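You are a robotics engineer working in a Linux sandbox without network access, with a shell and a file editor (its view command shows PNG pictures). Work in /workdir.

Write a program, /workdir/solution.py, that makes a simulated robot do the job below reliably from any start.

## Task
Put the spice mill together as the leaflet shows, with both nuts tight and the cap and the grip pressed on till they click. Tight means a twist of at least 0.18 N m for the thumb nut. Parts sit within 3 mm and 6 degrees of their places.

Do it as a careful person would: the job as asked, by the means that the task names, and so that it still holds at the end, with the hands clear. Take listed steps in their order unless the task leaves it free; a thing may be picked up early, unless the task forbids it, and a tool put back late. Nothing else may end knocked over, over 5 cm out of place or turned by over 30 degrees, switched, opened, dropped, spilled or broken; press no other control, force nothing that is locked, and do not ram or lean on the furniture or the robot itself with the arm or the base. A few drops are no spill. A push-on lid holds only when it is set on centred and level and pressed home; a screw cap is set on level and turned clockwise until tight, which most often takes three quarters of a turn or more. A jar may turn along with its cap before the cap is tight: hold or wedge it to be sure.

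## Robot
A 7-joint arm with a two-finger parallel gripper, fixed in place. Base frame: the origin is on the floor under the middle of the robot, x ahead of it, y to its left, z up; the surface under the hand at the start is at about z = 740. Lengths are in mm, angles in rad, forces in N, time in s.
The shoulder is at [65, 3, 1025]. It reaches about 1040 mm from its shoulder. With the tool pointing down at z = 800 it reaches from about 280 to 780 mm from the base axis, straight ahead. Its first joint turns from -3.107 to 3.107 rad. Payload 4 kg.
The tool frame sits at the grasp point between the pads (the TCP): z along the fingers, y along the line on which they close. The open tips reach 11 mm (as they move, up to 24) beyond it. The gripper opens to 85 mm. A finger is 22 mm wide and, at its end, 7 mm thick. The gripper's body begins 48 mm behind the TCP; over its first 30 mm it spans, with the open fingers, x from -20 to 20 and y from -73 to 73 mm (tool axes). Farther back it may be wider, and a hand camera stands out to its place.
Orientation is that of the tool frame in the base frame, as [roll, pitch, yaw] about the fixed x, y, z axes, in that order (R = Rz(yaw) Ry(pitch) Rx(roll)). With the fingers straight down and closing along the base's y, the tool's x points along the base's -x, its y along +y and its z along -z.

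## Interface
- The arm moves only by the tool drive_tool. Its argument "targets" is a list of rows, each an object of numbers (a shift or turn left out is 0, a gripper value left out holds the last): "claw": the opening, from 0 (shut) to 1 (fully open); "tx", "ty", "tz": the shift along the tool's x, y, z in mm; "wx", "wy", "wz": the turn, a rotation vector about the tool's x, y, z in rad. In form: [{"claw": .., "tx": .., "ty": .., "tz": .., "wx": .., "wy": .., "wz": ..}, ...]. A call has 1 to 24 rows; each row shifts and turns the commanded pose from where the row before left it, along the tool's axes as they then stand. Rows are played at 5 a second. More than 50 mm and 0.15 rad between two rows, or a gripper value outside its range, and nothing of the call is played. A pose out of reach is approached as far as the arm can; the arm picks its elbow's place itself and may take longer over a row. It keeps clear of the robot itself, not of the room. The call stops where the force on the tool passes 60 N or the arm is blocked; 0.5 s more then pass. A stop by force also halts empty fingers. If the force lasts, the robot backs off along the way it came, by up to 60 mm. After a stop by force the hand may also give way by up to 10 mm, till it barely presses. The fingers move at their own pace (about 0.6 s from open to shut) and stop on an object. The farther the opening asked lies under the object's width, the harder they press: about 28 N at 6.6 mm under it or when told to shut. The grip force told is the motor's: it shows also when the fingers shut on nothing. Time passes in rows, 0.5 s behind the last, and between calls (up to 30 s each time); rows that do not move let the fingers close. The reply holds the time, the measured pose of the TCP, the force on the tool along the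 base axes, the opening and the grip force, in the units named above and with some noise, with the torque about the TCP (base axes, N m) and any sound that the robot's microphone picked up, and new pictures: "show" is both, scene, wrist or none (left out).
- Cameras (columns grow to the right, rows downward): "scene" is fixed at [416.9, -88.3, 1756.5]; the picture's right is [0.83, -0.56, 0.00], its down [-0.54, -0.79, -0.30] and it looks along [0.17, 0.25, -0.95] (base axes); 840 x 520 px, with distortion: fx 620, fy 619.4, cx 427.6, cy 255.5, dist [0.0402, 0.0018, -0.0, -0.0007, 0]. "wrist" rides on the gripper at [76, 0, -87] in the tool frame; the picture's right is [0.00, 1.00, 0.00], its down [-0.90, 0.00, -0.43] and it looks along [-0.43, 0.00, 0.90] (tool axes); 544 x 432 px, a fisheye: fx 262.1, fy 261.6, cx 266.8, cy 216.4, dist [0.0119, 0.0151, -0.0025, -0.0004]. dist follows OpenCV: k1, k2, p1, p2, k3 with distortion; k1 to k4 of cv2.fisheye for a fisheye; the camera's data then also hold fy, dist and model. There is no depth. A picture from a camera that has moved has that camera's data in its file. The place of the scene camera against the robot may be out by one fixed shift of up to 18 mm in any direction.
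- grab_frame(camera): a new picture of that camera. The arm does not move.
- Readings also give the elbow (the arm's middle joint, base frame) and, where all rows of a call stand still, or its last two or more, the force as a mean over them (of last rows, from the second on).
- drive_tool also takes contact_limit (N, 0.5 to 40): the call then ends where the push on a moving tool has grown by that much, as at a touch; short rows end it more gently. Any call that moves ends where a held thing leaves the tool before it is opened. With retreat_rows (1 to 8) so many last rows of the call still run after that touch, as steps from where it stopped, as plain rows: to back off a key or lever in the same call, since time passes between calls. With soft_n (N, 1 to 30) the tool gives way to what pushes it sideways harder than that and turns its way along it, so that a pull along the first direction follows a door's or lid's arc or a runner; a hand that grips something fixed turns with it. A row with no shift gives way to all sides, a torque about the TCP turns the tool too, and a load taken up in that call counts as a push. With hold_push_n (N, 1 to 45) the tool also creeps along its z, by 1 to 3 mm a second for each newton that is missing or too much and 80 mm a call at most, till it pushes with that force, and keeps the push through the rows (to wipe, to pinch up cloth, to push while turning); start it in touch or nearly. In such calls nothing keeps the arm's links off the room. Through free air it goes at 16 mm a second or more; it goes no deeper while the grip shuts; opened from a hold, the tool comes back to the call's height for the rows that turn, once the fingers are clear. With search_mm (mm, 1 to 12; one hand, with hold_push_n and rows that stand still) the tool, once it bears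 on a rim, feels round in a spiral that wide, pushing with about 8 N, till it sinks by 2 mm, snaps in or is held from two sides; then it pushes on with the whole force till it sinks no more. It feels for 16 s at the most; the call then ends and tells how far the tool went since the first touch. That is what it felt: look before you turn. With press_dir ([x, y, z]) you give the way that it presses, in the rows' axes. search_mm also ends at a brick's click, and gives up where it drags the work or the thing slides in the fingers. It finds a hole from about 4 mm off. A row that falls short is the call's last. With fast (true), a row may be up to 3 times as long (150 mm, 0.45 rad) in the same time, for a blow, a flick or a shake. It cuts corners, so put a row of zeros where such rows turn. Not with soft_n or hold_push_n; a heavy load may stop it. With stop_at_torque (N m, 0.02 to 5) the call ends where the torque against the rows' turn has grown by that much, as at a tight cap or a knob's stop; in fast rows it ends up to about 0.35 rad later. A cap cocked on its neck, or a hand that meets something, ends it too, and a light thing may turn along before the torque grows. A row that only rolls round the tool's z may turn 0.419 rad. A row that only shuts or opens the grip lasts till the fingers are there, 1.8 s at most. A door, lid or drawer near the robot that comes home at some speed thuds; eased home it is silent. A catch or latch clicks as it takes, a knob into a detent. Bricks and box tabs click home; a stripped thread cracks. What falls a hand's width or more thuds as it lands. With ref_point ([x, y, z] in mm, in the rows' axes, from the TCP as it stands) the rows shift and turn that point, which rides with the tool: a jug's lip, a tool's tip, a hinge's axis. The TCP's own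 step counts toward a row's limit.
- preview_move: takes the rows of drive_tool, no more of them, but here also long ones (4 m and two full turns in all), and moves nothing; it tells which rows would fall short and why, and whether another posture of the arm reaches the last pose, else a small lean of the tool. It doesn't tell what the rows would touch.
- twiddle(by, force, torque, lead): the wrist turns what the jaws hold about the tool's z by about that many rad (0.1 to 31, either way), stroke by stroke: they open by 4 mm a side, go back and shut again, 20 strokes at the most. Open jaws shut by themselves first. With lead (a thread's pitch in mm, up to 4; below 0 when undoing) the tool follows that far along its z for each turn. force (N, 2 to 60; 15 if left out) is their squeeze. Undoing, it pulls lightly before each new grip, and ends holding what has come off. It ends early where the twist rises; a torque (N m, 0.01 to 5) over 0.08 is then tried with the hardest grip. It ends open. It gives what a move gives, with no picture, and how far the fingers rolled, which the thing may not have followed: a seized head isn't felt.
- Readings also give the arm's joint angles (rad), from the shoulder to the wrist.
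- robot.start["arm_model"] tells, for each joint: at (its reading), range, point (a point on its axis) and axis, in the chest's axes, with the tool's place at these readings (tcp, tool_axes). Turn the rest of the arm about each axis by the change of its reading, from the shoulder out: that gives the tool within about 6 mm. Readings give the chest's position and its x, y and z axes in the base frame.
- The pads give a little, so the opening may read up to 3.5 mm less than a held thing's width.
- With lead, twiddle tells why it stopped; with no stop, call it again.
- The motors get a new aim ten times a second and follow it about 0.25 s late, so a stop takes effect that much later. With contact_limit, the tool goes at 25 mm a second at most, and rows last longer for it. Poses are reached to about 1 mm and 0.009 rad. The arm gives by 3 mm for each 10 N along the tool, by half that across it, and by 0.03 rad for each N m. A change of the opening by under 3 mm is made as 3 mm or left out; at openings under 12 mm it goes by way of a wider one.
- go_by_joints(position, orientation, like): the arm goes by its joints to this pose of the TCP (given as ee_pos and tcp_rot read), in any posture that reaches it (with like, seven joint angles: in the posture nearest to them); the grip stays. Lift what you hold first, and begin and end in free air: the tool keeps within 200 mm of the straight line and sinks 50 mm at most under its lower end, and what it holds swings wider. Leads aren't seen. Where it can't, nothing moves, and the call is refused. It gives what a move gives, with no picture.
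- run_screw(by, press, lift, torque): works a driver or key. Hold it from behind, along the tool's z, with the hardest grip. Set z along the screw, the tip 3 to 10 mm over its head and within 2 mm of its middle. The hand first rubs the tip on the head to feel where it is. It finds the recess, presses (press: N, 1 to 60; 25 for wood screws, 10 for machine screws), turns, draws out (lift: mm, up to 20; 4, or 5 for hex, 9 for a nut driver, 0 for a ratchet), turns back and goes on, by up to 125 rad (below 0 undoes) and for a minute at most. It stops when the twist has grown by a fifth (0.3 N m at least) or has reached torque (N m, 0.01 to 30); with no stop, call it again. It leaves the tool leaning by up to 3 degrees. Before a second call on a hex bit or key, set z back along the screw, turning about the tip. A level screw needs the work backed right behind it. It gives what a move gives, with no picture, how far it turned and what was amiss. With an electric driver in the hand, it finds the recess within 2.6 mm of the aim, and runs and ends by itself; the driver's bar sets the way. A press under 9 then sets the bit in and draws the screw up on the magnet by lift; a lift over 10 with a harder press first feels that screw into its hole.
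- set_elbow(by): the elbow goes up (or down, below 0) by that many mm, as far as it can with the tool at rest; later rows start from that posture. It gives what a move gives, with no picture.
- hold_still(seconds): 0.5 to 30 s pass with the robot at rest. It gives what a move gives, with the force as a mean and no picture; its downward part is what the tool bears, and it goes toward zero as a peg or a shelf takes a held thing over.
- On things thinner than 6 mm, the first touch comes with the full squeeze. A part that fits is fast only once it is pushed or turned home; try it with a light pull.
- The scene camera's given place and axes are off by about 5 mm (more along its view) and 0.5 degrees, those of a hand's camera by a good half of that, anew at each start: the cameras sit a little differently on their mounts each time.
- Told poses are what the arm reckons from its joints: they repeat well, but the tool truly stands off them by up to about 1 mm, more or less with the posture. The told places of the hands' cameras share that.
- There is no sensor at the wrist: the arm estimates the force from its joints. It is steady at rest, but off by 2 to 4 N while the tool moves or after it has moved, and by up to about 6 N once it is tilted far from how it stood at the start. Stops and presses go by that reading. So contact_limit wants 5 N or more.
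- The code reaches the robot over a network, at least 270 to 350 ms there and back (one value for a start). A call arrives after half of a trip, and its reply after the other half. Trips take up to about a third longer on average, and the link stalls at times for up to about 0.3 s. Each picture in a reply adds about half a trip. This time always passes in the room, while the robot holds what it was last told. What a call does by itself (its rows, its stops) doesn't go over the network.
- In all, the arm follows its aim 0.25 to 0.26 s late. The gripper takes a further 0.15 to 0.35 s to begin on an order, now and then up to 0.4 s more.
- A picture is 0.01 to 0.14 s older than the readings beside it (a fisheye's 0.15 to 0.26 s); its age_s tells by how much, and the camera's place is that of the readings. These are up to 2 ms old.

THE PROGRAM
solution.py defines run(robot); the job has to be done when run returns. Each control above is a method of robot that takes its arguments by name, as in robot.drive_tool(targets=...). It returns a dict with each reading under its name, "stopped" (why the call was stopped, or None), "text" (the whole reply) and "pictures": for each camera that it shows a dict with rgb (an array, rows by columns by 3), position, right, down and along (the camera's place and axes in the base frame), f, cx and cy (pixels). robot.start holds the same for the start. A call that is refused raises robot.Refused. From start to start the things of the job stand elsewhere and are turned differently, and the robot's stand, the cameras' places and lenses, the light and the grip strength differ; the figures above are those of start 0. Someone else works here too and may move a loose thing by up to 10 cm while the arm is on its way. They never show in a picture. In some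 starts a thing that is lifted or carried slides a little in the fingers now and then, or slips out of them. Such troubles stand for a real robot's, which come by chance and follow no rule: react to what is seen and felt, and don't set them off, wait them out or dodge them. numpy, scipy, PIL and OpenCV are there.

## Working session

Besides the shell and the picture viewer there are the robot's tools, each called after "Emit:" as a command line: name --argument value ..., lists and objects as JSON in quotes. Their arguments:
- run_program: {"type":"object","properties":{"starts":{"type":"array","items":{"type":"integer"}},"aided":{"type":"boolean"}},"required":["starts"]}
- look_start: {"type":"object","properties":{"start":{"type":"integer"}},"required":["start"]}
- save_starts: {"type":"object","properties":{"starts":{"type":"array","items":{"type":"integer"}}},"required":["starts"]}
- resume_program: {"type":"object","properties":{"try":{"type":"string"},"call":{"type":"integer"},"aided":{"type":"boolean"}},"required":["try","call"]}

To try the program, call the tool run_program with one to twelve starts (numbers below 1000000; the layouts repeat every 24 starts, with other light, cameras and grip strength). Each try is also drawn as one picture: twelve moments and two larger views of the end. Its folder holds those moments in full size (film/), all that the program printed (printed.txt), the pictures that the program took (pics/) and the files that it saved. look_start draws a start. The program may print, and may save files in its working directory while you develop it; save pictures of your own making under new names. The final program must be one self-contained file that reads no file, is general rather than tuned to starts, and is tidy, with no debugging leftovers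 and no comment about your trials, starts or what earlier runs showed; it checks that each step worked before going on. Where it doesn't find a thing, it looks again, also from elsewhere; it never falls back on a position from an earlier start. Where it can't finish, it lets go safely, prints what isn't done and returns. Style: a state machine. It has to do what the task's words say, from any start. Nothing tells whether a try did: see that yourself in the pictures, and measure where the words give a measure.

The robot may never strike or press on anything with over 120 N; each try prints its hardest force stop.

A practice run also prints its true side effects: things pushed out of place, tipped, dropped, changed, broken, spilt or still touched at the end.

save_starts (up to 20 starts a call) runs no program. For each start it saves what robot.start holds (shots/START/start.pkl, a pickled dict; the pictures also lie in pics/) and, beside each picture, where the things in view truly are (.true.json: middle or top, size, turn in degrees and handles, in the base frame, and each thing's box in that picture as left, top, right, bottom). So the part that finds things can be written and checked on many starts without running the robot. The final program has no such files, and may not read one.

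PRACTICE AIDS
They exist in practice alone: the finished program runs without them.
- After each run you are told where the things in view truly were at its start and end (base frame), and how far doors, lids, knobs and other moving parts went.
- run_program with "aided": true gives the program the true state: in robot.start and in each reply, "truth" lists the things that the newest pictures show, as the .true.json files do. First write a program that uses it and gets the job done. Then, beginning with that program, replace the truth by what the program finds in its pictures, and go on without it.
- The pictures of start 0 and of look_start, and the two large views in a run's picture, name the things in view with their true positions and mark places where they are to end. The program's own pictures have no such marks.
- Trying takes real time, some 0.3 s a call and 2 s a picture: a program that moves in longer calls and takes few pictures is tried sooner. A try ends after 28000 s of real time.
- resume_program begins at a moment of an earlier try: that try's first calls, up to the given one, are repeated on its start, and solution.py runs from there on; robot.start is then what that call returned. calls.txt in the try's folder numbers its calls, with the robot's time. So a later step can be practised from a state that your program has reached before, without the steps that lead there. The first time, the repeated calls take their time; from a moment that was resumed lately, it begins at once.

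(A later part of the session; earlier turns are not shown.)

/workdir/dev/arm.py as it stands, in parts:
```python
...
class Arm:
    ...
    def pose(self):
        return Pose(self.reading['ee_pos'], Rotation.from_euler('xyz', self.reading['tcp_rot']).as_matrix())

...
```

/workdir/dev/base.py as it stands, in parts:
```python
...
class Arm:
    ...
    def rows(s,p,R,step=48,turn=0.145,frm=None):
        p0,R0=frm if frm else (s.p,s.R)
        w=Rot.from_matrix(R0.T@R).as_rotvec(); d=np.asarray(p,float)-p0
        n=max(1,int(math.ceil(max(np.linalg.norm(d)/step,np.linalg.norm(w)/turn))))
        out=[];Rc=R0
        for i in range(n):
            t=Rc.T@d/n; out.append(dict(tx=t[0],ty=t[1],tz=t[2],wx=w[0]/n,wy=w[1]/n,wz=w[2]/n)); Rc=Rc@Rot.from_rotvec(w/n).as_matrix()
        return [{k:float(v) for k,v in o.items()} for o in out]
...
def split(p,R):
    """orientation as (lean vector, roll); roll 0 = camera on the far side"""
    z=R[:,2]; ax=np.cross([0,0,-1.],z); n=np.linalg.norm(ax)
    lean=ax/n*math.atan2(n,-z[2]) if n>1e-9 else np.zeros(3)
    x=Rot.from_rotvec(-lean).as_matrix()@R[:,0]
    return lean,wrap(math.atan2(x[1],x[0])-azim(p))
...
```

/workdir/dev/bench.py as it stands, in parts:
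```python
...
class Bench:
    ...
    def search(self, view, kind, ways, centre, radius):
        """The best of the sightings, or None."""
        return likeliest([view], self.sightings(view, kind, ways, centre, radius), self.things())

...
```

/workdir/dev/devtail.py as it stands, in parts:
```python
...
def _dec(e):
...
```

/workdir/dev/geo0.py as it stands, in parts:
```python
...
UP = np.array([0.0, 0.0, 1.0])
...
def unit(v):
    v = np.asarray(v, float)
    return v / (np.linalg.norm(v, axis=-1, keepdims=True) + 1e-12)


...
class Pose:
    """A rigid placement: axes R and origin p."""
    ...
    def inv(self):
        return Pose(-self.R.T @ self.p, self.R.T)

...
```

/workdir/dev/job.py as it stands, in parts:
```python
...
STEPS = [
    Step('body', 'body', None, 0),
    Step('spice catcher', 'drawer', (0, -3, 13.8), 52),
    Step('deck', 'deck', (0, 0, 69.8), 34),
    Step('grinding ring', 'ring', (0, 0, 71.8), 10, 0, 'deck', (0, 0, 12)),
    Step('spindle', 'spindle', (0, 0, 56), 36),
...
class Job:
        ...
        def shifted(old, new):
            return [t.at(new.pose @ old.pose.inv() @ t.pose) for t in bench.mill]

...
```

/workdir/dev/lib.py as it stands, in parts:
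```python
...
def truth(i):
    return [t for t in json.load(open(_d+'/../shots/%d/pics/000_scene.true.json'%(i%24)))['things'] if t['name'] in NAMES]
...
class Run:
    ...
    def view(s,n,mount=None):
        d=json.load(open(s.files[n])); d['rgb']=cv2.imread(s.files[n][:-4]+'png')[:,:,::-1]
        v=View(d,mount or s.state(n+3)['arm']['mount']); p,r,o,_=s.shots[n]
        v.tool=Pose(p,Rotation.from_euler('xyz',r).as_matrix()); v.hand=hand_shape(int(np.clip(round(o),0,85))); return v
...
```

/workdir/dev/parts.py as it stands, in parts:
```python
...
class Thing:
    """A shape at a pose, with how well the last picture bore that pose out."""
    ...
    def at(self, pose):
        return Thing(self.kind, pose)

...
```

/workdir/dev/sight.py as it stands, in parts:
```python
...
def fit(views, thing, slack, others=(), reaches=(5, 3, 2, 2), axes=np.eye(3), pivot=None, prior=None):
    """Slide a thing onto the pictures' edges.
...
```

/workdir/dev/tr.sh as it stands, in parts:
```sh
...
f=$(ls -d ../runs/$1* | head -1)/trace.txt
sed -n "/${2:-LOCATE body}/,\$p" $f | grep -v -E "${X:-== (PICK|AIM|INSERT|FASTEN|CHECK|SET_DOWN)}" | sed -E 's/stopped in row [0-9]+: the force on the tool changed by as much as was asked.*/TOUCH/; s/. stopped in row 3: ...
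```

```bash
cd /workdir/dev && for s in 5 7 11 17 10; do echo $s; grep -hE "EXP|SETB" ../runs/018_start$s/trace.txt | sed -E 's/  +/ /g; s/\[ /[/g' | cut -c1-150; done; grep -hE "pull|load" ../runs/018_start7/trace.txt | cut -c1-75 | head -24
```

```text
5
[36] EXP 0 0 held [-0.74 1.3 26.52] at [0.08 0.06 102.74] true z 851.00 tilt 0 seen [0.67 -0.11 0. ] no
[46] EXP 0.80 0 held [-0.21 1.58 26.52] at [0.9 0.94 102.71] true z 851.00 tilt 1 seen [0.1 -0.24 -0. ] no
[58] EXP -0.80 0 held [-0.41 1.4 26.52] at [-0.54 -0.93 103.25] true z 851.00 tilt 0 seen [-0.94 0.42 -0. ] OK
[71] EXP 0 0.80 held [-1.15 1.63 26.51] at [0.02 -0.1 101.15] true z 850.00 tilt 0 seen [-1.2 0.08 -0. ] OK
[75] EXP tilted 3.13 [-2.28 1.28 26.5 ]
7
[51] EXP 0 0 held [-0.19 0.94 25.63] at [-0.53 -0.52 101.54] true z 850.00 tilt 0 seen [-0.27 0.19 -0. ] OK
[65] EXP 0.80 0 held [-1.06 1.07 25.63] at [0.45 -0.37 102.34] true z 851.00 tilt 1 seen [-0.03 0.12 -0. ] OK
[79] EXP -0.80 0 held [-1.31 1.4 25.63] at [-0.67 -1.57 100.39] true z 850.00 tilt 0 seen [-1.06 -0.51 -0. ] OK
[92] EXP 0 0.80 held [-1.94 1.12 25.61] at [-0. 1.14 102.15] true z 852.00 tilt 0 seen [-0.65 -0.31 -0. ] no
[105] EXP 0 -0.80 held [-2.24 0.87 25.6 ] at [-0. -1.26 100.15] true z 850.00 tilt 0 seen [-0.35 0.24 -0. ] OK
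[109] EXP tilted 3.14 [-3.01 1.03 25.59]
11
[37] EXP 0 0 held [-0.87 0.25 26.3 ] at [-0.04 0.52 101.46] true z 850.00 tilt 0 seen [-0.07 0.38 -0. ] OK
[41] EXP tilted 3.14 [-4.24 -0.12 26.28]
17
[38] EXP 0 0 held [-1.12 -0.46 26.21] at [-0.28 0.12 100.29] true z 850.00 tilt 0 seen [-1.27 0.18 -0. ] OK
[42] EXP tilted 3.14 [-3. -0.41 26.19]
10
[37] EXP 0 0 held [-0.57 0.5 26.53] at [-0.85 -0.42 100.37] true z 850.00 tilt 0 seen [-0.46 0.3 -0. ] OK
[49] EXP 0.80 0 held [-1.15 0.9 26.52] at [0.67 -0.05 101.86] true z 851.00 tilt 0 seen [0.14 -0.34 -0. ] no
[59] EXP -0.80 0 held [-1.56 0.8 26.51] at [-1.17 -0.78 101.41] true z 851.00 tilt 0 seen [-0. 0.09 -0. ] no
[69] EXP 0 0.80 held [-1.17 0.92 26.51] at [0.31 0.51 101.55] true z 851.00 tilt 0 seen [0.28 -0.22 -0. ] no
[81] EXP 0 -0.80 held [-1.25 0.82 26.49] at [-0.03 -2.18 99.52] true z 850.00 tilt 0 seen [-0.11 -0.09 -0. ] OK
[94] EXP 1.50 0 held [-1.43 0.55 26.49] at [1.93 0.97 101.12] true z 851.00 tilt 0 seen [-0.21 0.07 -0. ] no
[105] EXP -1.50 0 held [-1.24 0.57 26.49] at [-1.67 0.59 101.13] true z 851.00 tilt 0 seen [-0.09 0.31 -0. ] no
[116] EXP 0 1.50 held [-1.12 0.63 26.48] at [0.8 1.57 101.31] true z 851.00 tilt 0 seen [-0.24 0.12 -0. ] no
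[129] EXP 0 -1.50 held [-1.46 0.8 26.47] at [0.32 -1.93 99.79] true z 850.00 tilt 0 seen [0.11 -0.21 -0. ] OK
[142] EXP 0 0 held [-1.58 0.52 26.47] at [-0.06 0.42 101.25] true z 851.00 tilt 0 seen [0.32 0.36 0. ] no
[153] EXP 2.20 0 held [-1.74 0.59 26.46] at [3.36 0.63 100.99] true z 851.00 tilt 0 seen [-0.01 -0.22 -0. ] no
[165] EXP 0 -2.20 held [-1.81 0.65 26.46] at [0.11 -2.12 99.61] true z 850.00 tilt 0 seen [-0.23 -0.04 -0. ] OK
[178] EXP 0 0 held [-1.51 0.52 26.46] at [0.31 0.21 101.22] true z 851.00 tilt 0 seen [-0.33 0.06 -0. ] no
[17] load [-1.12 -0.38  0.02] [ 0.01  0.01 -0.  ] 0.63 (0.54, 0.42, 0.33, 0
[29] load [-0.54  0.61 -0.23] [ 0.    0.08 -0.  ] 0.46 (0.38, 0.16, 0.11, 0
[30] load [-0.2   0.08  0.01] [ 0.  0. -0.] 0.52 (0.52, 0.41, 0.31, 0.09, 0
[41] load [-0.15  0.94 -0.  ] [ 0.  0. -0.] 0.68 (0.68, 0.50, 0.32, 0.06, 0
[48] pull (-2.47, 2.45, -0.79) -0.10
[49] pull (-1.42, 2.74, -4.82) 0.00
[50] pull (-0.89, 2.77, -6.59) 0.00
[55] load [-0.88  0.13  0.  ] [ 0.  0. -0.] 0.68 (0.65, 0.43, 0.22, 0.09, 0
[62] pull (-1.60, 2.71, -1.87) 0.00
[63] pull (-1.06, 2.74, -3.63) 0.00
[64] pull (-0.16, 2.72, -6.93) 0.10
[69] load [-0.25  0.33 -0.01] [ 0.  0. -0.] 0.69 (0.69, 0.51, 0.34, 0.08, 0
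[76] pull (-5.20, 2.16, -1.95) 0.00
[77] pull (-3.09, 1.86, -5.28) 0.00
[78] pull (-2.13, 1.98, -7.44) 0.00
[83] load [-0.63 -0.27 -0.01] [ 0. -0.  0.] 0.62 (0.61, 0.39, 0.25, 0.09, 0
[91] pull (-1.63, -0.84, -0.36) 2.10
[92] pull (-1.88, -0.87, -0.35) 3.90
[94] load [-0.3  -0.25 -0.01] [0. 0. 0.] 0.62 (0.62, 0.41, 0.28, 0.07, 0.17
[102] pull (0.20, 3.65, -1.86) 0.00
[103] pull (1.21, 3.71, -5.03) 0.00
[104] pull (1.69, 3.76, -6.90) 0.00
[109] load [-0.77  0.16 -0.02] [ 0. -0. -0.] 0.68 (0.66, 0.40, 0.23, 0.08, 
```

```bash
cd /workdir/dev && cat > t15.py <<'EOF'
from lib import *
for s in (5,7,11,17,10):
    r=Run('018_start%d'%s); print(s); rows=[]
    for n,(p,rot,o,_) in r.shots.items():
        if not 20<o<28 or n not in r.truth: continue
        T=Pose(p,Rotation.from_euler('xyz',rot).as_matrix())
        nuts=[t for t in r.truth[n] if t['name']=='thumb nut']
        nut=min(nuts,key=lambda t:np.linalg.norm(np.array(t['centre'])-p))
        v=r.view(n); c=T.inv()(np.array(nut['centre']))
        guess=Thing('nut',T@Pose(c+[0,0,7.25],np.diag([1.,-1,-1])))
        f=max((fit([v],guess.at(guess.pose.shifted(T.R@[dx,dy,0])),(2,2,0.01,0.01,0.01,0.01),axes=T.R) for dx in (-1,0,1) for dy in (0,1)),key=lambda t:t.match)
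        g=fit([v],f,(3,3,3,0.01,0.01,0.01),axes=T.R)
        rows.append(np.r_[c,T.inv()(f.middle)[:2],T.inv()(g.middle)])
        if len(rows)<9: print('  ',n,'z%.0f'%p[2],'true',c,'seen@truez',T.inv()(f.middle)[:2],'free',T.inv()(g.middle),nut['foot_top_z'],o)
    print('  mean',np.mean(rows,0))
EOF
python t15.py | sed -E 's/  +/ /g; s/\[ /[/g'; grep -h closed ../runs/018_start*/trace.txt | cut -c1-70; grep -h "grasp" ../runs/018_start*/trace.txt | cut -c1-50
```

```text
5
 28 z882 true [0.81 1.5 18.9 ] seen@truez [-0.46 1.61] free [-0.26 1.59 18.66] [856.0, 871.0] 23.9
 33 z870 true [0.85 0.5 18.7 ] seen@truez [0.37 1.21] free [0.27 1.21 18.8 ] [843.0, 859.0] 23.9
 38 z883 true [0.38 0.48 18.7 ] seen@truez [0.27 1.63] free [0.17 1.67 18.8 ] [856.0, 872.0] 23.9
 43 z870 true [0.88 0.7 18.7 ] seen@truez [0.28 1.41] free [-0.03 1.37 19.11] [843.0, 859.0] 23.9
 48 z883 true [0.76 1.12 18.4 ] seen@truez [0.21 1.46] free [0.05 1.44 18.63] [857.0, 872.0] 23.9
 53 z870 true [-0.77 1.34 19.21] seen@truez [-1.54 1.82] free [-1.17 1.93 18.71] [844.0, 859.0] 23.9
 62 z883 true [-0.43 0.61 18.9 ] seen@truez [-0.89 1.73] free [-0.77 1.77 18.73] [856.0, 872.0] 23.9
 67 z868 true [-1.76 1.57 18.21] seen@truez [-1.71 1.82] free [-2.03 1.79 18.65] [842.0, 857.0] 23.9
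 mean [-0.03 0.93 18.65 -0.55 1.56 -0.63 1.56 18.75]
7
 29 z883 true [1.89 0.54 15.71] seen@truez [1.01 1.24] free [1.31 1.27 15.28] [859.0, 875.0] 23.9
 30 z798 true [1.81 0.56 15.41] seen@truez [0.81 0.74] free [0.89 0.75 15.26] [774.0, 792.0] 23.9
 41 z882 true [1.1 -0.03 18.5 ] seen@truez [-0.25 1.05] free [0.34 1.12 17.62] [856.0, 871.0] 23.9
 46 z868 true [0.62 0.84 17.6 ] seen@truez [0.06 1.18] free [0.01 1.18 17.67] [842.0, 857.0] 23.9
 55 z881 true [0.39 0.72 17.4 ] seen@truez [-0.32 1.19] free [-0.02 1.21 16.98] [856.0, 871.0] 23.9
 60 z869 true [0.21 0.26 17.7 ] seen@truez [-0.7 1.26] free [-0.61 1.26 17.55] [843.0, 859.0] 23.9
 69 z882 true [0.57 0.66 17.3 ] seen@truez [-0.55 1.53] free [-0.51 1.52 17.24] [857.0, 872.0] 23.9
 74 z866 true [-0.72 0.5 16.51] seen@truez [-1.1 1. ] free [-1.57 0.97 17.16] [842.0, 857.0] 23.9
 mean [0.37 0.35 16.89 -0.63 1.11 -0.46 1.12 16.64]
11
 28 z882 true [0.82 0.34 18.1 ] seen@truez [-0.19 0.3 ] free [-0.37 0.27 18.36] [856.0, 871.0] 25.6
 33 z868 true [-2.38 -0.17 18.09] seen@truez [-3.05 0.15] free [-3.56 0.08 18.81] [842.0, 857.0] 24.0
 41 z883 true [-3.03 -0.19 18.59] seen@truez [-3.98 -0.18] free [-4.1 -0.18 18.75] [856.0, 871.0] 24.0
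 mean [-1.53 -0.01 18.26 -2.41 0.09 -2.68 0.06 18.64]
17
 29 z882 true [-0.26 0.04 17.9 ] seen@truez [-0.48 -0.59] free [-0.14 -0.64 17.41] [857.0, 872.0] 25.6
 34 z867 true [-1.63 0.38 16.7 ] seen@truez [-1.19 0.03] free [-0.94 -0.02 16.36] [842.0, 857.0] 23.9
 42 z882 true [-1.99 0.06 16.59] seen@truez [-0.97 -0.41] free [-0.84 -0.49 16.46] [857.0, 872.0] 23.9
 mean [-1.29 0.16 17.06 -0.88 -0.33 -0.64 -0.38 16.74]
10
 28 z881 true [-0.55 1.15 17.2 ] seen@truez [0.85 0.65] free [0.53 0.65 17.66] [856.0, 871.0] 23.9
 33 z867 true [-0.59 1.28 16.89] seen@truez [0.73 0.79] free [0.69 0.78 16.96] [842.0, 857.0] 23.9
 41 z882 true [-0.05 1.37 17.11] seen@truez [0.42 0.92] free [0.23 0.92 17.39] [857.0, 872.0] 23.9
 46 z868 true [0.1 1.2 17.4] seen@truez [0.46 0.52] free [0.56 0.52 17.33] [843.0, 859.0] 23.9
 51 z882 true [-0.53 1.32 17.1 ] seen@truez [0.13 0.88] free [-0.02 0.72 17.28] [857.0, 872.0] 23.9
 56 z868 true [-0.43 0.93 17.1 ] seen@truez [0.19 0.89] free [0.2 0.84 17.09] [843.0, 859.0] 23.9
 61 z882 true [-0.64 0.81 17.1 ] seen@truez [0.58 0.95] free [0.45 0.9 17.27] [857.0, 872.0] 23.9
 66 z868 true [-0.44 0.95 17.3 ] seen@truez [0.53 0.65] free [0.69 0.64 17.11] [843.0, 859.0] 23.9
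 mean [-0.39 0.88 16.92 0.45 0.69 0.39 0.67 17.03]
[15] closed [-0.36  0.   -0.6 ] 57.60 21.90 (0.80, 0.00, 0.60)
[26] closed [-0.19 -0.    0.1 ] 23.90 21.70 (0.00, -2.00, -1.30)
[15] closed [0.12 0.   0.31] 58.00 23.70 (0.80, -0.10, 0.80)
[26] closed [-0.57 -0.   -0.13] 25.60 24.00 (-0.50, 0.10, 0.20)
[16] closed [-0.91 -0.    1.01] 57.60 43.80 (0.00, -1.80, 0.30)
[27] closed [-0.15  0.   -0.22] 25.60 44.00 (0.90, -3.30, -0.30)
[15] closed [-0.64 -0.    0.57] 57.60 43.20 (-3.00, 4.10, 2.80)
[26] closed [0.26 0.   0.06] 23.90 43.40 (0.70, 0.30, 1.90)
[15] closed [-0.58  0.    0.32] 58.10 31.90 (-1.90, 3.10, 0.90)
[27] closed [-0.01  0.   -0.11] 23.90 31.50 (-2.70, 0.30, 0.90)
[39] closed [-0.05 -0.   -0.81] 23.90 31.10 (-2.00, -0.50, 1.20)
[11] grasp [681.77 -10.24 799.4 ] ([-0.  0.  0.], 
[22] grasp [569.45 247.61 771.  ] ([0. 0. 0.], -0.
[11] grasp [608.21 -87.25 799.69] ([0. 0. 0.], 0.4
[22] grasp [557.14 170.36 771.13] ([0. 0. 0.], 0.0
[12] grasp [632.28  73.75 799.39] ([-0.  0.  0.], 
[23] grasp [570.91 423.66 771.02] ([0. 0. 0.], 0.1
[11] grasp [ 612.93 -139.49  799.53] ([0. 0. 0.], 
[22] grasp [573.08 170.07 771.04] ([0. 0. 0.], -0.
[11] grasp [682.83 -18.65 799.38] ([ 0. -0.  0.], 
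[23] grasp [579.82 239.28 771.01] ([0. 0. 0.], -0.
[35] grasp [580.66 239.28 771.01] ([0. 0. 0.], -0.
```

```bash
cd /workdir/dev && head -32 geo0.py; cat > t16.py <<'EOF'
from lib import *
from lib import _dec
class J(Job):
    def __init__(s): pass
def trace(*a): pass
for name in ['018_start%d'%s for s in (5,7,11,17,10)]+['015_start%d'%s for s in (1,2,4,5,6,7,8)]+['016_start%d'%s for s in (0,5,7)]:
    r=Run(name)
    for k in [k for k in r.states if k[1]=='AIM'][:9]:
        st=_dec(r.states[k]); j=st['job']
        if j['plan'].grasp.hold.width!=25.3: continue
        n=min(m for m in r.files if m>k[0]); v=r.view(n,st['arm']['mount']); T=v.tool
        e=Thing('nut',T@j['held'])
        fits=[fit([v],e.at(e.pose.shifted(T.R@[dx,dy,dz])),(1.5,1,1.5,0.008,0.012,0.008),axes=T.R) for dx,dy,dz in ((0,0,0),(0,0,-2),(-1.6,0,0),(1.6,0,0),(0,0,1.5),(0,0,3))]
        tr=''
        if n in r.truth:
            nut=min([t for t in r.truth[n] if t['name']=='thumb nut'],key=lambda t:np.linalg.norm(np.array(t['centre'])-T.p)); tr=T.inv()(np.array(nut['centre']))
        fits.sort(key=lambda t:-t.match)
        print(name[2:].replace('_start','-'),n,'exp',T.inv()(e.middle)[[0,2]],*['%s %.2f'%(T.inv()(f.middle),f.match) for f in fits[:3]],tr)
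EOF
python t16.py | sed -E 's/  +/ /g; s/\[ /[/g'
```

```text
import collections
import enum
import functools
import heapq
import itertools
import math
import re

import cv2
import numpy as np
from scipy.spatial.transform import Rotation

UP = np.array([0.0, 0.0, 1.0])


# ---------------------------------------------------------------- geometry

def unit(v):
    v = np.asarray(v, float)
    return v / (np.linalg.norm(v, axis=-1, keepdims=True) + 1e-12)


def wrap(angle, period=2 * math.pi):
    return (angle + period / 2) % period - period / 2


def turn(vector):
    return cv2.Rodrigues(np.asarray(vector, float))[0]


def turn_of(matrix):
    return Rotation.from_matrix(matrix).as_rotvec()
8-5 28 exp [0.26 19.26] [-0.24 1.47 18.69] 0.82 [-0.61 1.5 19.11] 0.81 [0.15 1.5 18.14] 0.81 [0.81 1.5 18.9 ]
8-7 29 exp [-0.01 19.09] [0.51 1.14 16.38] 0.67 [-0.3 1.04 18.04] 0.51 [-1.49 0.82 18.75] 0.50 [1.89 0.54 15.71]
8-7 41 exp [-0.05 18.39] [0.63 1.07 17.07] 0.72 [0.4 1.06 17.53] 0.72 [0.05 1.04 18. ] 0.71 [1.1 -0.03 18.5 ]
8-11 28 exp [-0.57 19.07] [-0.54 0.27 18.58] 0.85 [-0.17 0.28 18.04] 0.84 [-0.33 0.27 18.32] 0.84 [0.82 0.34 18.1 ]
8-17 29 exp [-0.15 18.98] [-0.51 -0.58 17.94] 0.73 [-0.02 -0.57 17.22] 0.72 [-0.91 -0.54 18.38] 0.71 [-0.26 0.04 17.9 ]
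8-10 28 exp [-0.19 19.3 ] [0.42 0.62 17.79] 0.74 [-0.13 0.61 18.6 ] 0.74 [0.21 0.56 18.2 ] 0.73 [-0.55 1.15 17.2 ]
5-1 104 exp [-0.4 18.66] [-0.85 0.5 19.18] 0.70 [-0.42 0.5 18.49] 0.70 [-0.07 0.53 18.05] 0.69 
5-1 122 exp [0.32 18.86] [0.36 0.45 18.45] 0.67 [0.65 0.46 18.05] 0.67 [0.03 0.43 18.86] 0.67 
5-2 112 exp [-0.05 19.08] [-0.08 -0.53 18.71] 0.81 [0.22 -0.55 18.31] 0.81 [0.45 -0.56 17.93] 0.80 
5-2 130 exp [-0.05 19.19] [-0.3 -0.5 18.76] 0.76 [0.01 -0.51 18.34] 0.75 [-0.69 -0.45 19.26] 0.75 
5-4 103 exp [0.87 19.46] [0.39 -0.46 17.86] 0.76 [-0.08 -0.44 18.54] 0.76 [-0.44 -0.47 18.98] 0.76 
5-4 121 exp [-0.33 19.13] [-0.68 -0.62 18.67] 0.83 [-1. -0.6 19.08] 0.82 [-0.39 -0.62 18.3 ] 0.82 
5-5 104 exp [0.42 18.98] [0.15 1.35 19.05] 0.79 [-0.53 1.39 19.8 ] 0.78 [-0.25 1.32 19.58] 0.78 
5-5 123 exp [0.33 18.79] [0.94 1.41 16.89] 0.73 [0.29 1.34 17.68] 0.70 [-0.12 1.3 18.2 ] 0.68 
5-6 103 exp [-0.14 18.75] [-0.2 0.33 18.56] 0.81 [0.08 0.32 18.19] 0.81 [-0.54 0.33 18.98] 0.80 
5-6 121 exp [-0.5 19.11] [-0.75 0.4 18.69] 0.81 [-1.03 0.43 19.03] 0.80 [-0.31 0.42 18.04] 0.80 
5-7 103 exp [0.71 19.58] [0.93 1.19 18.77] 0.76 [1.13 1.18 18.39] 0.76 [0.59 1.16 19.2 ] 0.76 
5-7 121 exp [-0.09 19.79] [0.37 1.2 18.84] 0.72 [-0.19 1.17 19.58] 0.71 [0.28 1.12 19.02] 0.71 
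5-8 102 exp [-0.24 19.88] [-0.43 0.88 19.57] 0.78 [-0.07 0.87 19.08] 0.78 [-0.82 0.86 20.09] 0.78 
5-8 120 exp [-0.4 19.47] [-0.07 0.84 19.19] 0.77 [-0.42 0.8 19.66] 0.77 [-0.89 0.77 20.24] 0.76 
6-0 29 exp [0.46 19.67] [0.1 -0.14 19.33] 0.72 [-0.3 -0.13 19.84] 0.72 [-0.36 -0.14 20.01] 0.72 
6-5 28 exp [-0.09 19.35] [1.7 1.77 18.71] 0.73 [0.77 1.7 19.7 ] 0.68 [0.28 1.66 20.31] 0.66 
6-7 28 exp [-0.06 18.99] [-0.39 0.97 16.91] 0.73 [-1.48 1. 18.46] 0.72 [-1. 0.73 17.97] 0.65 
```

```bash
cd /workdir/dev && cat > t17.py <<'EOF'
import re,glob,collections,numpy as np
D=collections.defaultdict(list); I=collections.defaultdict(list); S=collections.Counter()
for f in glob.glob('../runs/01[457]*/trace.txt'):
    step=None; first=set()
    for l in open(f):
        m=re.search(r'== (\w+) (.*) t=',l)
        if m: st,step=m.groups(); continue
        m=re.search(r'load \[(.*?)\]',l)
        if m and st=='AIM' and step not in first: first.add(step); D[step].append([float(x) for x in m.group(1).split()])
        m=re.search(r'\] in (\S+)',l)
        if m and ('i',step) not in first: first.add(('i',step)); I[step].append(float(m.group(1)))
np.set_printoptions(precision=2,suppress=True,linewidth=170)
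for k,v in D.items(): v=np.array(v); print(k,len(v),np.median(v,0),v.std(0),'in',np.round(I[k],1))
EOF
python t17.py
```

```text
spice catcher 19 [ 0.22  0.38 -0.24] [0.49 0.59 0.78] in [-0.4 50.5 -0.7 -0.5  0.5 50.6 -0.3  1.4 -1.3 -0.8 -0.3  0.4 -0.9 -0.6 -0.1  0.4 -0.7 -1.1 50.1]
deck 16 [-0.65 -0.46 -0.12] [0.96 0.65 1.17] in [ 0.4  1.   0.8  0.4  0.6  0.  34.6  1.  -0.8  0.6  1.1  0.8  1.4  0.3  3.2  0.7]
grinding ring 16 [-0.18  0.15  0.01] [0.41 0.56 0.02] in [-0.9  0.   0.2  0.5  0.8  0.3  0.4  0.4  0.2  0.1  0.9  0.4  0.1  0.4  0.4  0.6]
spindle 16 [ 0.09 -0.04  0.  ] [0.67 0.38 1.47] in [11.7 11.7 11.9 11.6 -1.2 10.6  1.1 -0.2  2.1 11.8 12.7  0.3 -0.2 12.1 -0.4  0.1]
hopper 15 [-0.03  0.43 -0.01] [0.55 0.63 0.1 ] in [1.2 0.5 1.1 0.4 2.3 0.4 1.4 0.6 1.  1.3 1.4 0.5 1.  1.2]
first thumb nut 14 [-0.47  0.37 -0.01] [0.51 0.49 0.01] in [ 0.2  0.6  0.4 -0.6 -1.3 -0.8  0.2 -0.5 -0.   0.8  0.3  0.3 -0.1  0.3]
second thumb nut 10 [-0.33  0.34 -0.01] [0.39 0.49 0.01] in [-0.1  1.3 -0.7  0.1  0.8  0.4  0.5 -0.5  0.2  0.7]
hopper cover 9 [-0.76  0.26  0.04] [0.75 0.62 0.05] in [0.4 0.8 0.7 0.6 0.7 1.1 1.  0.8 0.9]
red collar 9 [-1.1   0.38  0.  ] [0.56 0.49 0.1 ] in [-0.4 -0.2 -0.4 18.  17.7 18.7 -0.6 -0.1  0.5]
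crank arm 9 [-0.06 -0.21 -0.04] [0.53 0.46 0.38] in [10.1  0.3  0.7 -0.1  0.3 11.   0.7  0.  -1.4]
spindle cap 9 [-1.26  0.07 -0.09] [0.72 0.54 0.53] in [-0.7  6.4  6.2  7.3 -1.   7.7  6.3  7.8  6.7]
crank grip 8 [-0.55  0.6  -0.01] [0.51 0.59 0.16] in [-3.2 -3.3 -1.1 -1.6 -1.  -0.8 -1.  -1.4]
```

```bash
cd /workdir/dev && cat > t16.py <<'EOF'
from lib import *
from lib import _dec
D=collections.defaultdict(list)
for name in ['015_start%d'%s for s in (1,2,4,5,6,7,8)]+['014_start%d'%s for s in (0,1,5,7)]:
    r=Run(name); seen=set()
    for k in [k for k in r.states if k[1]=='AIM']:
        st=_dec(r.states[k]); j=st['job']; i=len(st['bench']['mill']); kind=STEPS[i].kind
        if i in seen: continue
        seen.add(i)
        n=min(m for m in r.files if m>k[0]); v=r.view(n,st['arm']['mount']); T=v.tool
        e=Thing(kind,T@j['held']); y=T.R[:,1]; down=unit(y*y[2]-UP); ax=np.array([np.cross(y,down),y,down]).T
        a=max((fit([v],e.at(e.pose.shifted(ax@[dx,0,0])),(1,.8,.12,0.008,0.012,0.008),axes=ax) for dx in (0,-1.6,1.6)),key=lambda t:t.match)
        b=fit([v],a,(0.5,.8,1.2,0.008,0.012,0.008),axes=ax,prior=e.pose.shifted(-0.6*down))
        c=fit([v],b,(9,9,9,0.008,0.012,0.008),axes=ax,reaches=(2,2,2,2,2,2))
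        D[kind].append(np.r_[[(t.middle-e.middle)@ax for t in (a,b,c)]][:,[0,2]].ravel().tolist()+[a.match,b.match,c.match])
for k,v in D.items(): v=np.array(v); print(k,len(v),np.median(v,0),'\n      ',v.std(0)[:6])
EOF
python t16.py
```

```text
drawer 10 [0.04 0.02 0.05 0.05 0.08 0.06 0.56 0.56 0.57] 
       [0.54 0.04 0.46 0.21 0.46 0.27]
deck 9 [-0.08  0.03 -0.39  0.39 -0.46  0.41  0.69  0.7   0.69] 
       [1.16 0.04 1.05 0.51 1.11 0.54]
ring 9 [-0.08 -0.   -0.05 -0.03 -0.14  0.15  0.58  0.6   0.6 ] 
       [0.44 0.01 0.29 0.37 0.38 0.45]
spindle 9 [0.43 0.   0.24 0.23 0.38 0.14 0.48 0.49 0.5 ] 
       [1.15 0.   0.23 0.8  0.76 0.6 ]
hopper 9 [ 0.02 -0.03  0.29 -0.1   0.3  -0.12  0.64  0.64  0.65] 
       [0.57 0.06 0.43 0.45 0.46 0.46]
nut 18 [-0.38 -0.01 -0.01 -0.56  0.06 -0.69  0.76  0.77  0.77] 
       [0.51 0.01 0.13 0.43 0.49 0.57]
cover 8 [-0.76 -0.03 -0.28 -0.57 -0.38 -0.36  0.77  0.77  0.78] 
       [0.85 0.03 0.57 0.41 0.72 0.31]
collar 8 [-1.21 -0.   -0.27 -1.54 -0.57 -1.23  0.63  0.61  0.63] 
       [0.61 0.   0.21 0.56 0.81 1.13]
arm 8 [ 0.22 -0.02  0.45 -0.51  0.44 -0.84  0.65  0.69  0.7 ] 
       [0.85 0.02 0.68 0.69 1.1  0.73]
cap 8 [-1.38  0.   -0.39 -1.22 -1.42  0.53  0.8   0.78  0.81] 
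       [0.97 0.01 0.39 0.94 0.84 0.74]
grip 7 [-0.55 -0.02 -0.12 -0.48 -0.27 -0.56  0.7   0.7   0.7 ] 
       [0.57 0.03 0.27 0.35 0.54 0.52]
```

```bash
cd /workdir/dev && cat > t17.py <<'EOF'
import re,glob,collections,numpy as np
np.set_printoptions(precision=1,suppress=True,linewidth=170)
R=collections.defaultdict(list)
for f in sorted(glob.glob('../runs/01[457]*/trace.txt')):
    cur={}
    for l in open(f):
        m=re.search(r'== (\w+) (.*) t=',l)
        if m:
            st,step=m.groups()
            if st in('CHECK','PRESS','PINCH','RECOVER') and 'in' in cur: R[step].append(cur); cur={}
            continue
        v=lambda m:np.array([float(x) for x in m.group(1).split()])
        if m:=re.search(r'load \[(.*?)\]',l): cur['load']=v(m); cur['g']=np.zeros(3); cur.pop('first',0)
        if m:=re.search(r'guide \[(.*?)\]',l): cur['g']=v(m)
        if m:=re.search(r'\] in \S+ \[(.*?)\]',l): cur['in']=v(m); cur.setdefault('first',v(m))
        if m:=re.search(r'grasp .* \(\[(.*?)\], (\S+)\)$',l): cur['roll']=float(m.group(2))
for k in ('spindle','red collar','spindle cap','crank grip','crank arm'):
    print(k)
    for c in R[k][:10]: print('  roll %.1f'%c.get('roll',9),'load',c['load'][:2],'first',c['first']-c['g']*(1,1,0),'final',c['in']-c['g']*(1,1,0))
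EOF
python t17.py | sed -E 's/  +/ /g; s/\[ /[/g'
```

```text
spindle
 roll 0.5 load [0.1 0.1] first [0.6 0.8 68.7] final [0.6 0.8 68.7]
 roll 0.3 load [0.1 0.1] first [-0.4 1.7 67.7] final [-0.4 1.7 67.7]
 roll 0.3 load [-0.1 -0.3] first [0.9 0.3 67.7] final [0.9 0.3 67.7]
 roll 0.3 load [-0.1 -0. ] first [-0.1 1.2 66.6] final [-0.1 1.2 66.6]
 roll 0.3 load [0.4 0.1] first [0.1 -0.2 55.6] final [0.1 -0.2 55.6]
 roll 0.5 load [0.4 -0. ] first [0.7 0.3 56.3] final [0.7 0.3 56.3]
 roll 0.5 load [1.4 -0.3] first [0.4 0. 56.2] final [0.4 0. 56.2]
 roll 0.3 load [-1.4 0.5] first [1. -0.5 67.8] final [1. -0.5 67.8]
 roll 0.5 load [0.6 -0.1] first [0.1 1. 67.9] final [0.1 1. 67.9]
 roll 0.3 load [-0.1 0.3] first [0.3 0.1 58.1] final [0.3 0.1 58.1]
red collar
 roll -0.0 load [-1.6 -0.3] first [-0.2 1. 164.5] final [-0.2 1. 164.5]
 roll -0.0 load [-1.1 0.8] first [-0.5 -0.3 145.4] final [-0.5 -0.3 145.4]
 roll 0.5 load [-1.3 0.9] first [0.4 -0.1 145.6] final [0.4 -0.1 145.6]
 roll 1.1 load [-0.6 0.3] first [-0.5 0. 145.8] final [-0.5 0. 145.8]
 roll 0.0 load [-0.5 -0.5] first [0.6 -0.4 145.2] final [0.6 -0.4 145.2]
 roll 0.0 load [-0.6 -0.3] first [-0.1 0.2 146.3] final [-0.1 0.2 146.3]
 roll -0.0 load [-1.5 0.4] first [0.2 0.5 145.4] final [0.2 0.5 145.4]
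 roll -0.0 load [-1.1 0.7] first [-0.5 -0.2 163.5] final [-0.5 -0.2 163.5]
 roll 0.0 load [-2.4 0.7] first [-0.2 0.8 163.7] final [-0.2 0.8 163.7]
spindle cap
 roll -0.0 load [0.3 -0. ] first [-0.2 0.8 176.4] final [-0.2 0.8 176.4]
 roll 0.8 load [-1. 0.1] first [-0.6 -0.6 168.2] final [-0.6 -0.6 168.2]
 roll 0.8 load [-1.6 1. ] first [0.2 0.6 175.1] final [0.2 0.6 175.1]
 roll -0.0 load [-1.3 0.5] first [-0.6 0.8 176.5] final [-0.6 0.8 176.5]
 roll 1.1 load [-0.1 0.1] first [-0.6 0.6 175. ] final [-0.6 0.6 175. ]
 roll -0.3 load [-0.5 -0.1] first [0.2 1.1 175.5] final [0.2 1.1 175.5]
 roll -0.0 load [-1.5 0.4] first [-0.5 1.1 174.9] final [-0.5 1.1 174.9]
 roll 2.1 load [-1.9 -0.7] first [-0.4 -0.3 168. ] final [-0.4 -0.3 168. ]
 roll 0.3 load [-1.5 1.2] first [-0.7 1.2 175.9] final [-0.7 1.2 175.9]
crank grip
 roll -0.1 load [-0.8 0.8] first [-0.1 -0.1 165.5] final [-0.1 -0.1 165.5]
 roll -0.1 load [-1.6 0.6] first [-0.3 -0.4 165.4] final [-0.3 -0.4 165.4]
 roll -0.1 load [0. 0.6] first [-0.5 -0.4 167.7] final [-0.5 -0.4 167.7]
 roll -0.1 load [0. -0.6] first [0.2 0.3 167.9] final [0.2 0.3 167.9]
 roll -0.1 load [-0.5 -0.6] first [-0.3 0. 167.3] final [-0.3 0. 167.3]
 roll 0.4 load [-0. 0.3] first [0.8 0.8 167.6] final [0.8 0.8 167.6]
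 roll -0.1 load [-0.7 1. ] first [-0.5 0.1 167.7] final [-0.5 0.1 167.7]
 roll -0.1 load [-0.6 0.9] first [-0.9 -0.2 167.1] final [-0.9 -0.2 167.1]
crank arm
 roll -1.2 load [0.7 -0.7] first [0.3 0.7 166.7] final [0.3 0.7 166.7]
 roll -1.5 load [-0.1 -0.2] first [-0. 0.9 165.9] final [-0. 0.9 165.9]
 roll -1.7 load [-0.3 -0.2] first [-0.3 0. 156.1] final [-0.3 0. 156.1]
 roll -1.6 load [-0.4 -0.1] first [-0.1 -0.5 156. ] final [-0.1 -0.5 156. ]
 roll -1.6 load [-0.6 -0.4] first [0.2 -0.2 156.6] final [0.2 -0.2 156.6]
 roll 1.6 load [1. -0.1] first [0.1 -0.2 154.6] final [0.1 -0.2 154.6]
 roll 1.6 load [0.2 -0.9] first [-0.2 0.5 156.6] final [-0.2 0.5 156.6]
 roll -1.2 load [-0.6 0.8] first [-0.8 -0.5 156.4] final [-0.8 -0.5 156.4]
 roll -1.5 load [0.2 -0.1] first [-0.2 0.2 155.8] final [-0.2 0.2 155.8]
```

```bash
cd /workdir/dev && for f in ../runs/015_start{1,2,4,6,7,8} ../runs/014_start{0,1,7}; do sed -n '/LOCATE red/,/LOCATE crank grip/p' $f/trace.txt | grep -E "load|guide|\] in |search the|search \[" | sed -E 's/stopped in row.*commanded pose[a-z ,'"'"']*//; s/the tool went since the first touch://; s/  +/ /g; s/\[ /[/g; s/^\[[0-9]+\] //; s/\([^)]*\)//g' | awk '/^load/{printf "\n"} {printf "%s; ", substr($0,1,52)}' | grep search | cut -c1-230; done
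```

```text
load [-1.26 0.51 -0.09] [0. -0. -0.] 0.84 ; guide [0.55 1.56 168.13] 0.07 0.52; in 7.80 [0. 2.39 176.47]  ; search [-1.4, -1.8, -8.0] | [0.4 0.14 168.27]; 
load [-0.13 0.07 1.49] [0. -0. -0.] 0.81 ; guide [0.28 -0.04 167.93] 179.94 0.50; in 6.32 [-0.28 0.59 175.02]  ; search [-1.8, -3.2, -8.0] | [2.52 -0.94 167.03]; 
load [-0.47 -0.15 -0.04] [-0. -0. -0.] 0.82 ; guide [0.08 0.04 168.19] 179.79 0.46; in 6.69 [0.26 1.09 175.47]  ; search [-1.7, 2.7, -7.7] | [-2.04 -0.96 167.57]; 
load [-1.51 0.4 -0.01] [-0. -0. -0.] 0.73 ; guide [0.51 0.26 168.27] 179.62 0.44; in 6.24 [0.02 1.41 174.93]  ; search [-2.5, -1.7, -8.1] | [1.54 -1.76 166.72]; 
load [-1.1 0.65 0.08] [-0. -0. -0.] 0.52 ; guide [0. -0.73 168.26] 180.31 0.71; in 17.70 [-0.53 -0.9 163.51]  ; search [-2.7, 1.2, -0.4] [-0.97 -3.5 144.99]; 
load [-2.41 0.73 0.17] [0. -0. -0.] 0.67 ; guide [0.86 -0.11 168.29] 179.89 0.64; in 17.96 [0.71 0.72 163.73]  ; search [-2.3, -1.6, -18.3] | [1.76 -1.73 145.22]; 
load [-1.52 1.2 -0.12] [0. -0. -0.] 0.73 ; guide [0.1 -1.35 168.28] 179.91 0.52; in 7.29 [-0.57 -0.17 175.95]  ; search [-1.4, -4.4, -7.9] | [3.23 -1.91 167.65]; 
load [-1.57 -0.27 0.11] [0. 0.01 -0. ] 0.69 ; guide [0.47 -0.96 168.06] 179.85 0.57; in 18.74 [0.29 0.01 164.52]  ; search [-2.6, -0.9, -1.2] | [1.33 -3.99 144.98]; 
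load [0.71 -0.65 -0.26] [0. -0. -0.] 0.75 ; guide [0.57 -1.13 168.06] 179.87 0.62; in 10.95 [0.88 -0.42 166.74]  ; search [-1.9, -0.6, -9.8] | [1.1 -2.07 156.94]; 
load [0.32 -0.02 0.01] [0. -0.01 0. ] 0.80 ; guide [0.63 -1.34 168.06] 179.86 0.53; in 7.66 [0.44 -0.56 176.41]  ; search [-2.6, -1.0, -8.1] | [0.87 -2.82 168.31]; 
```

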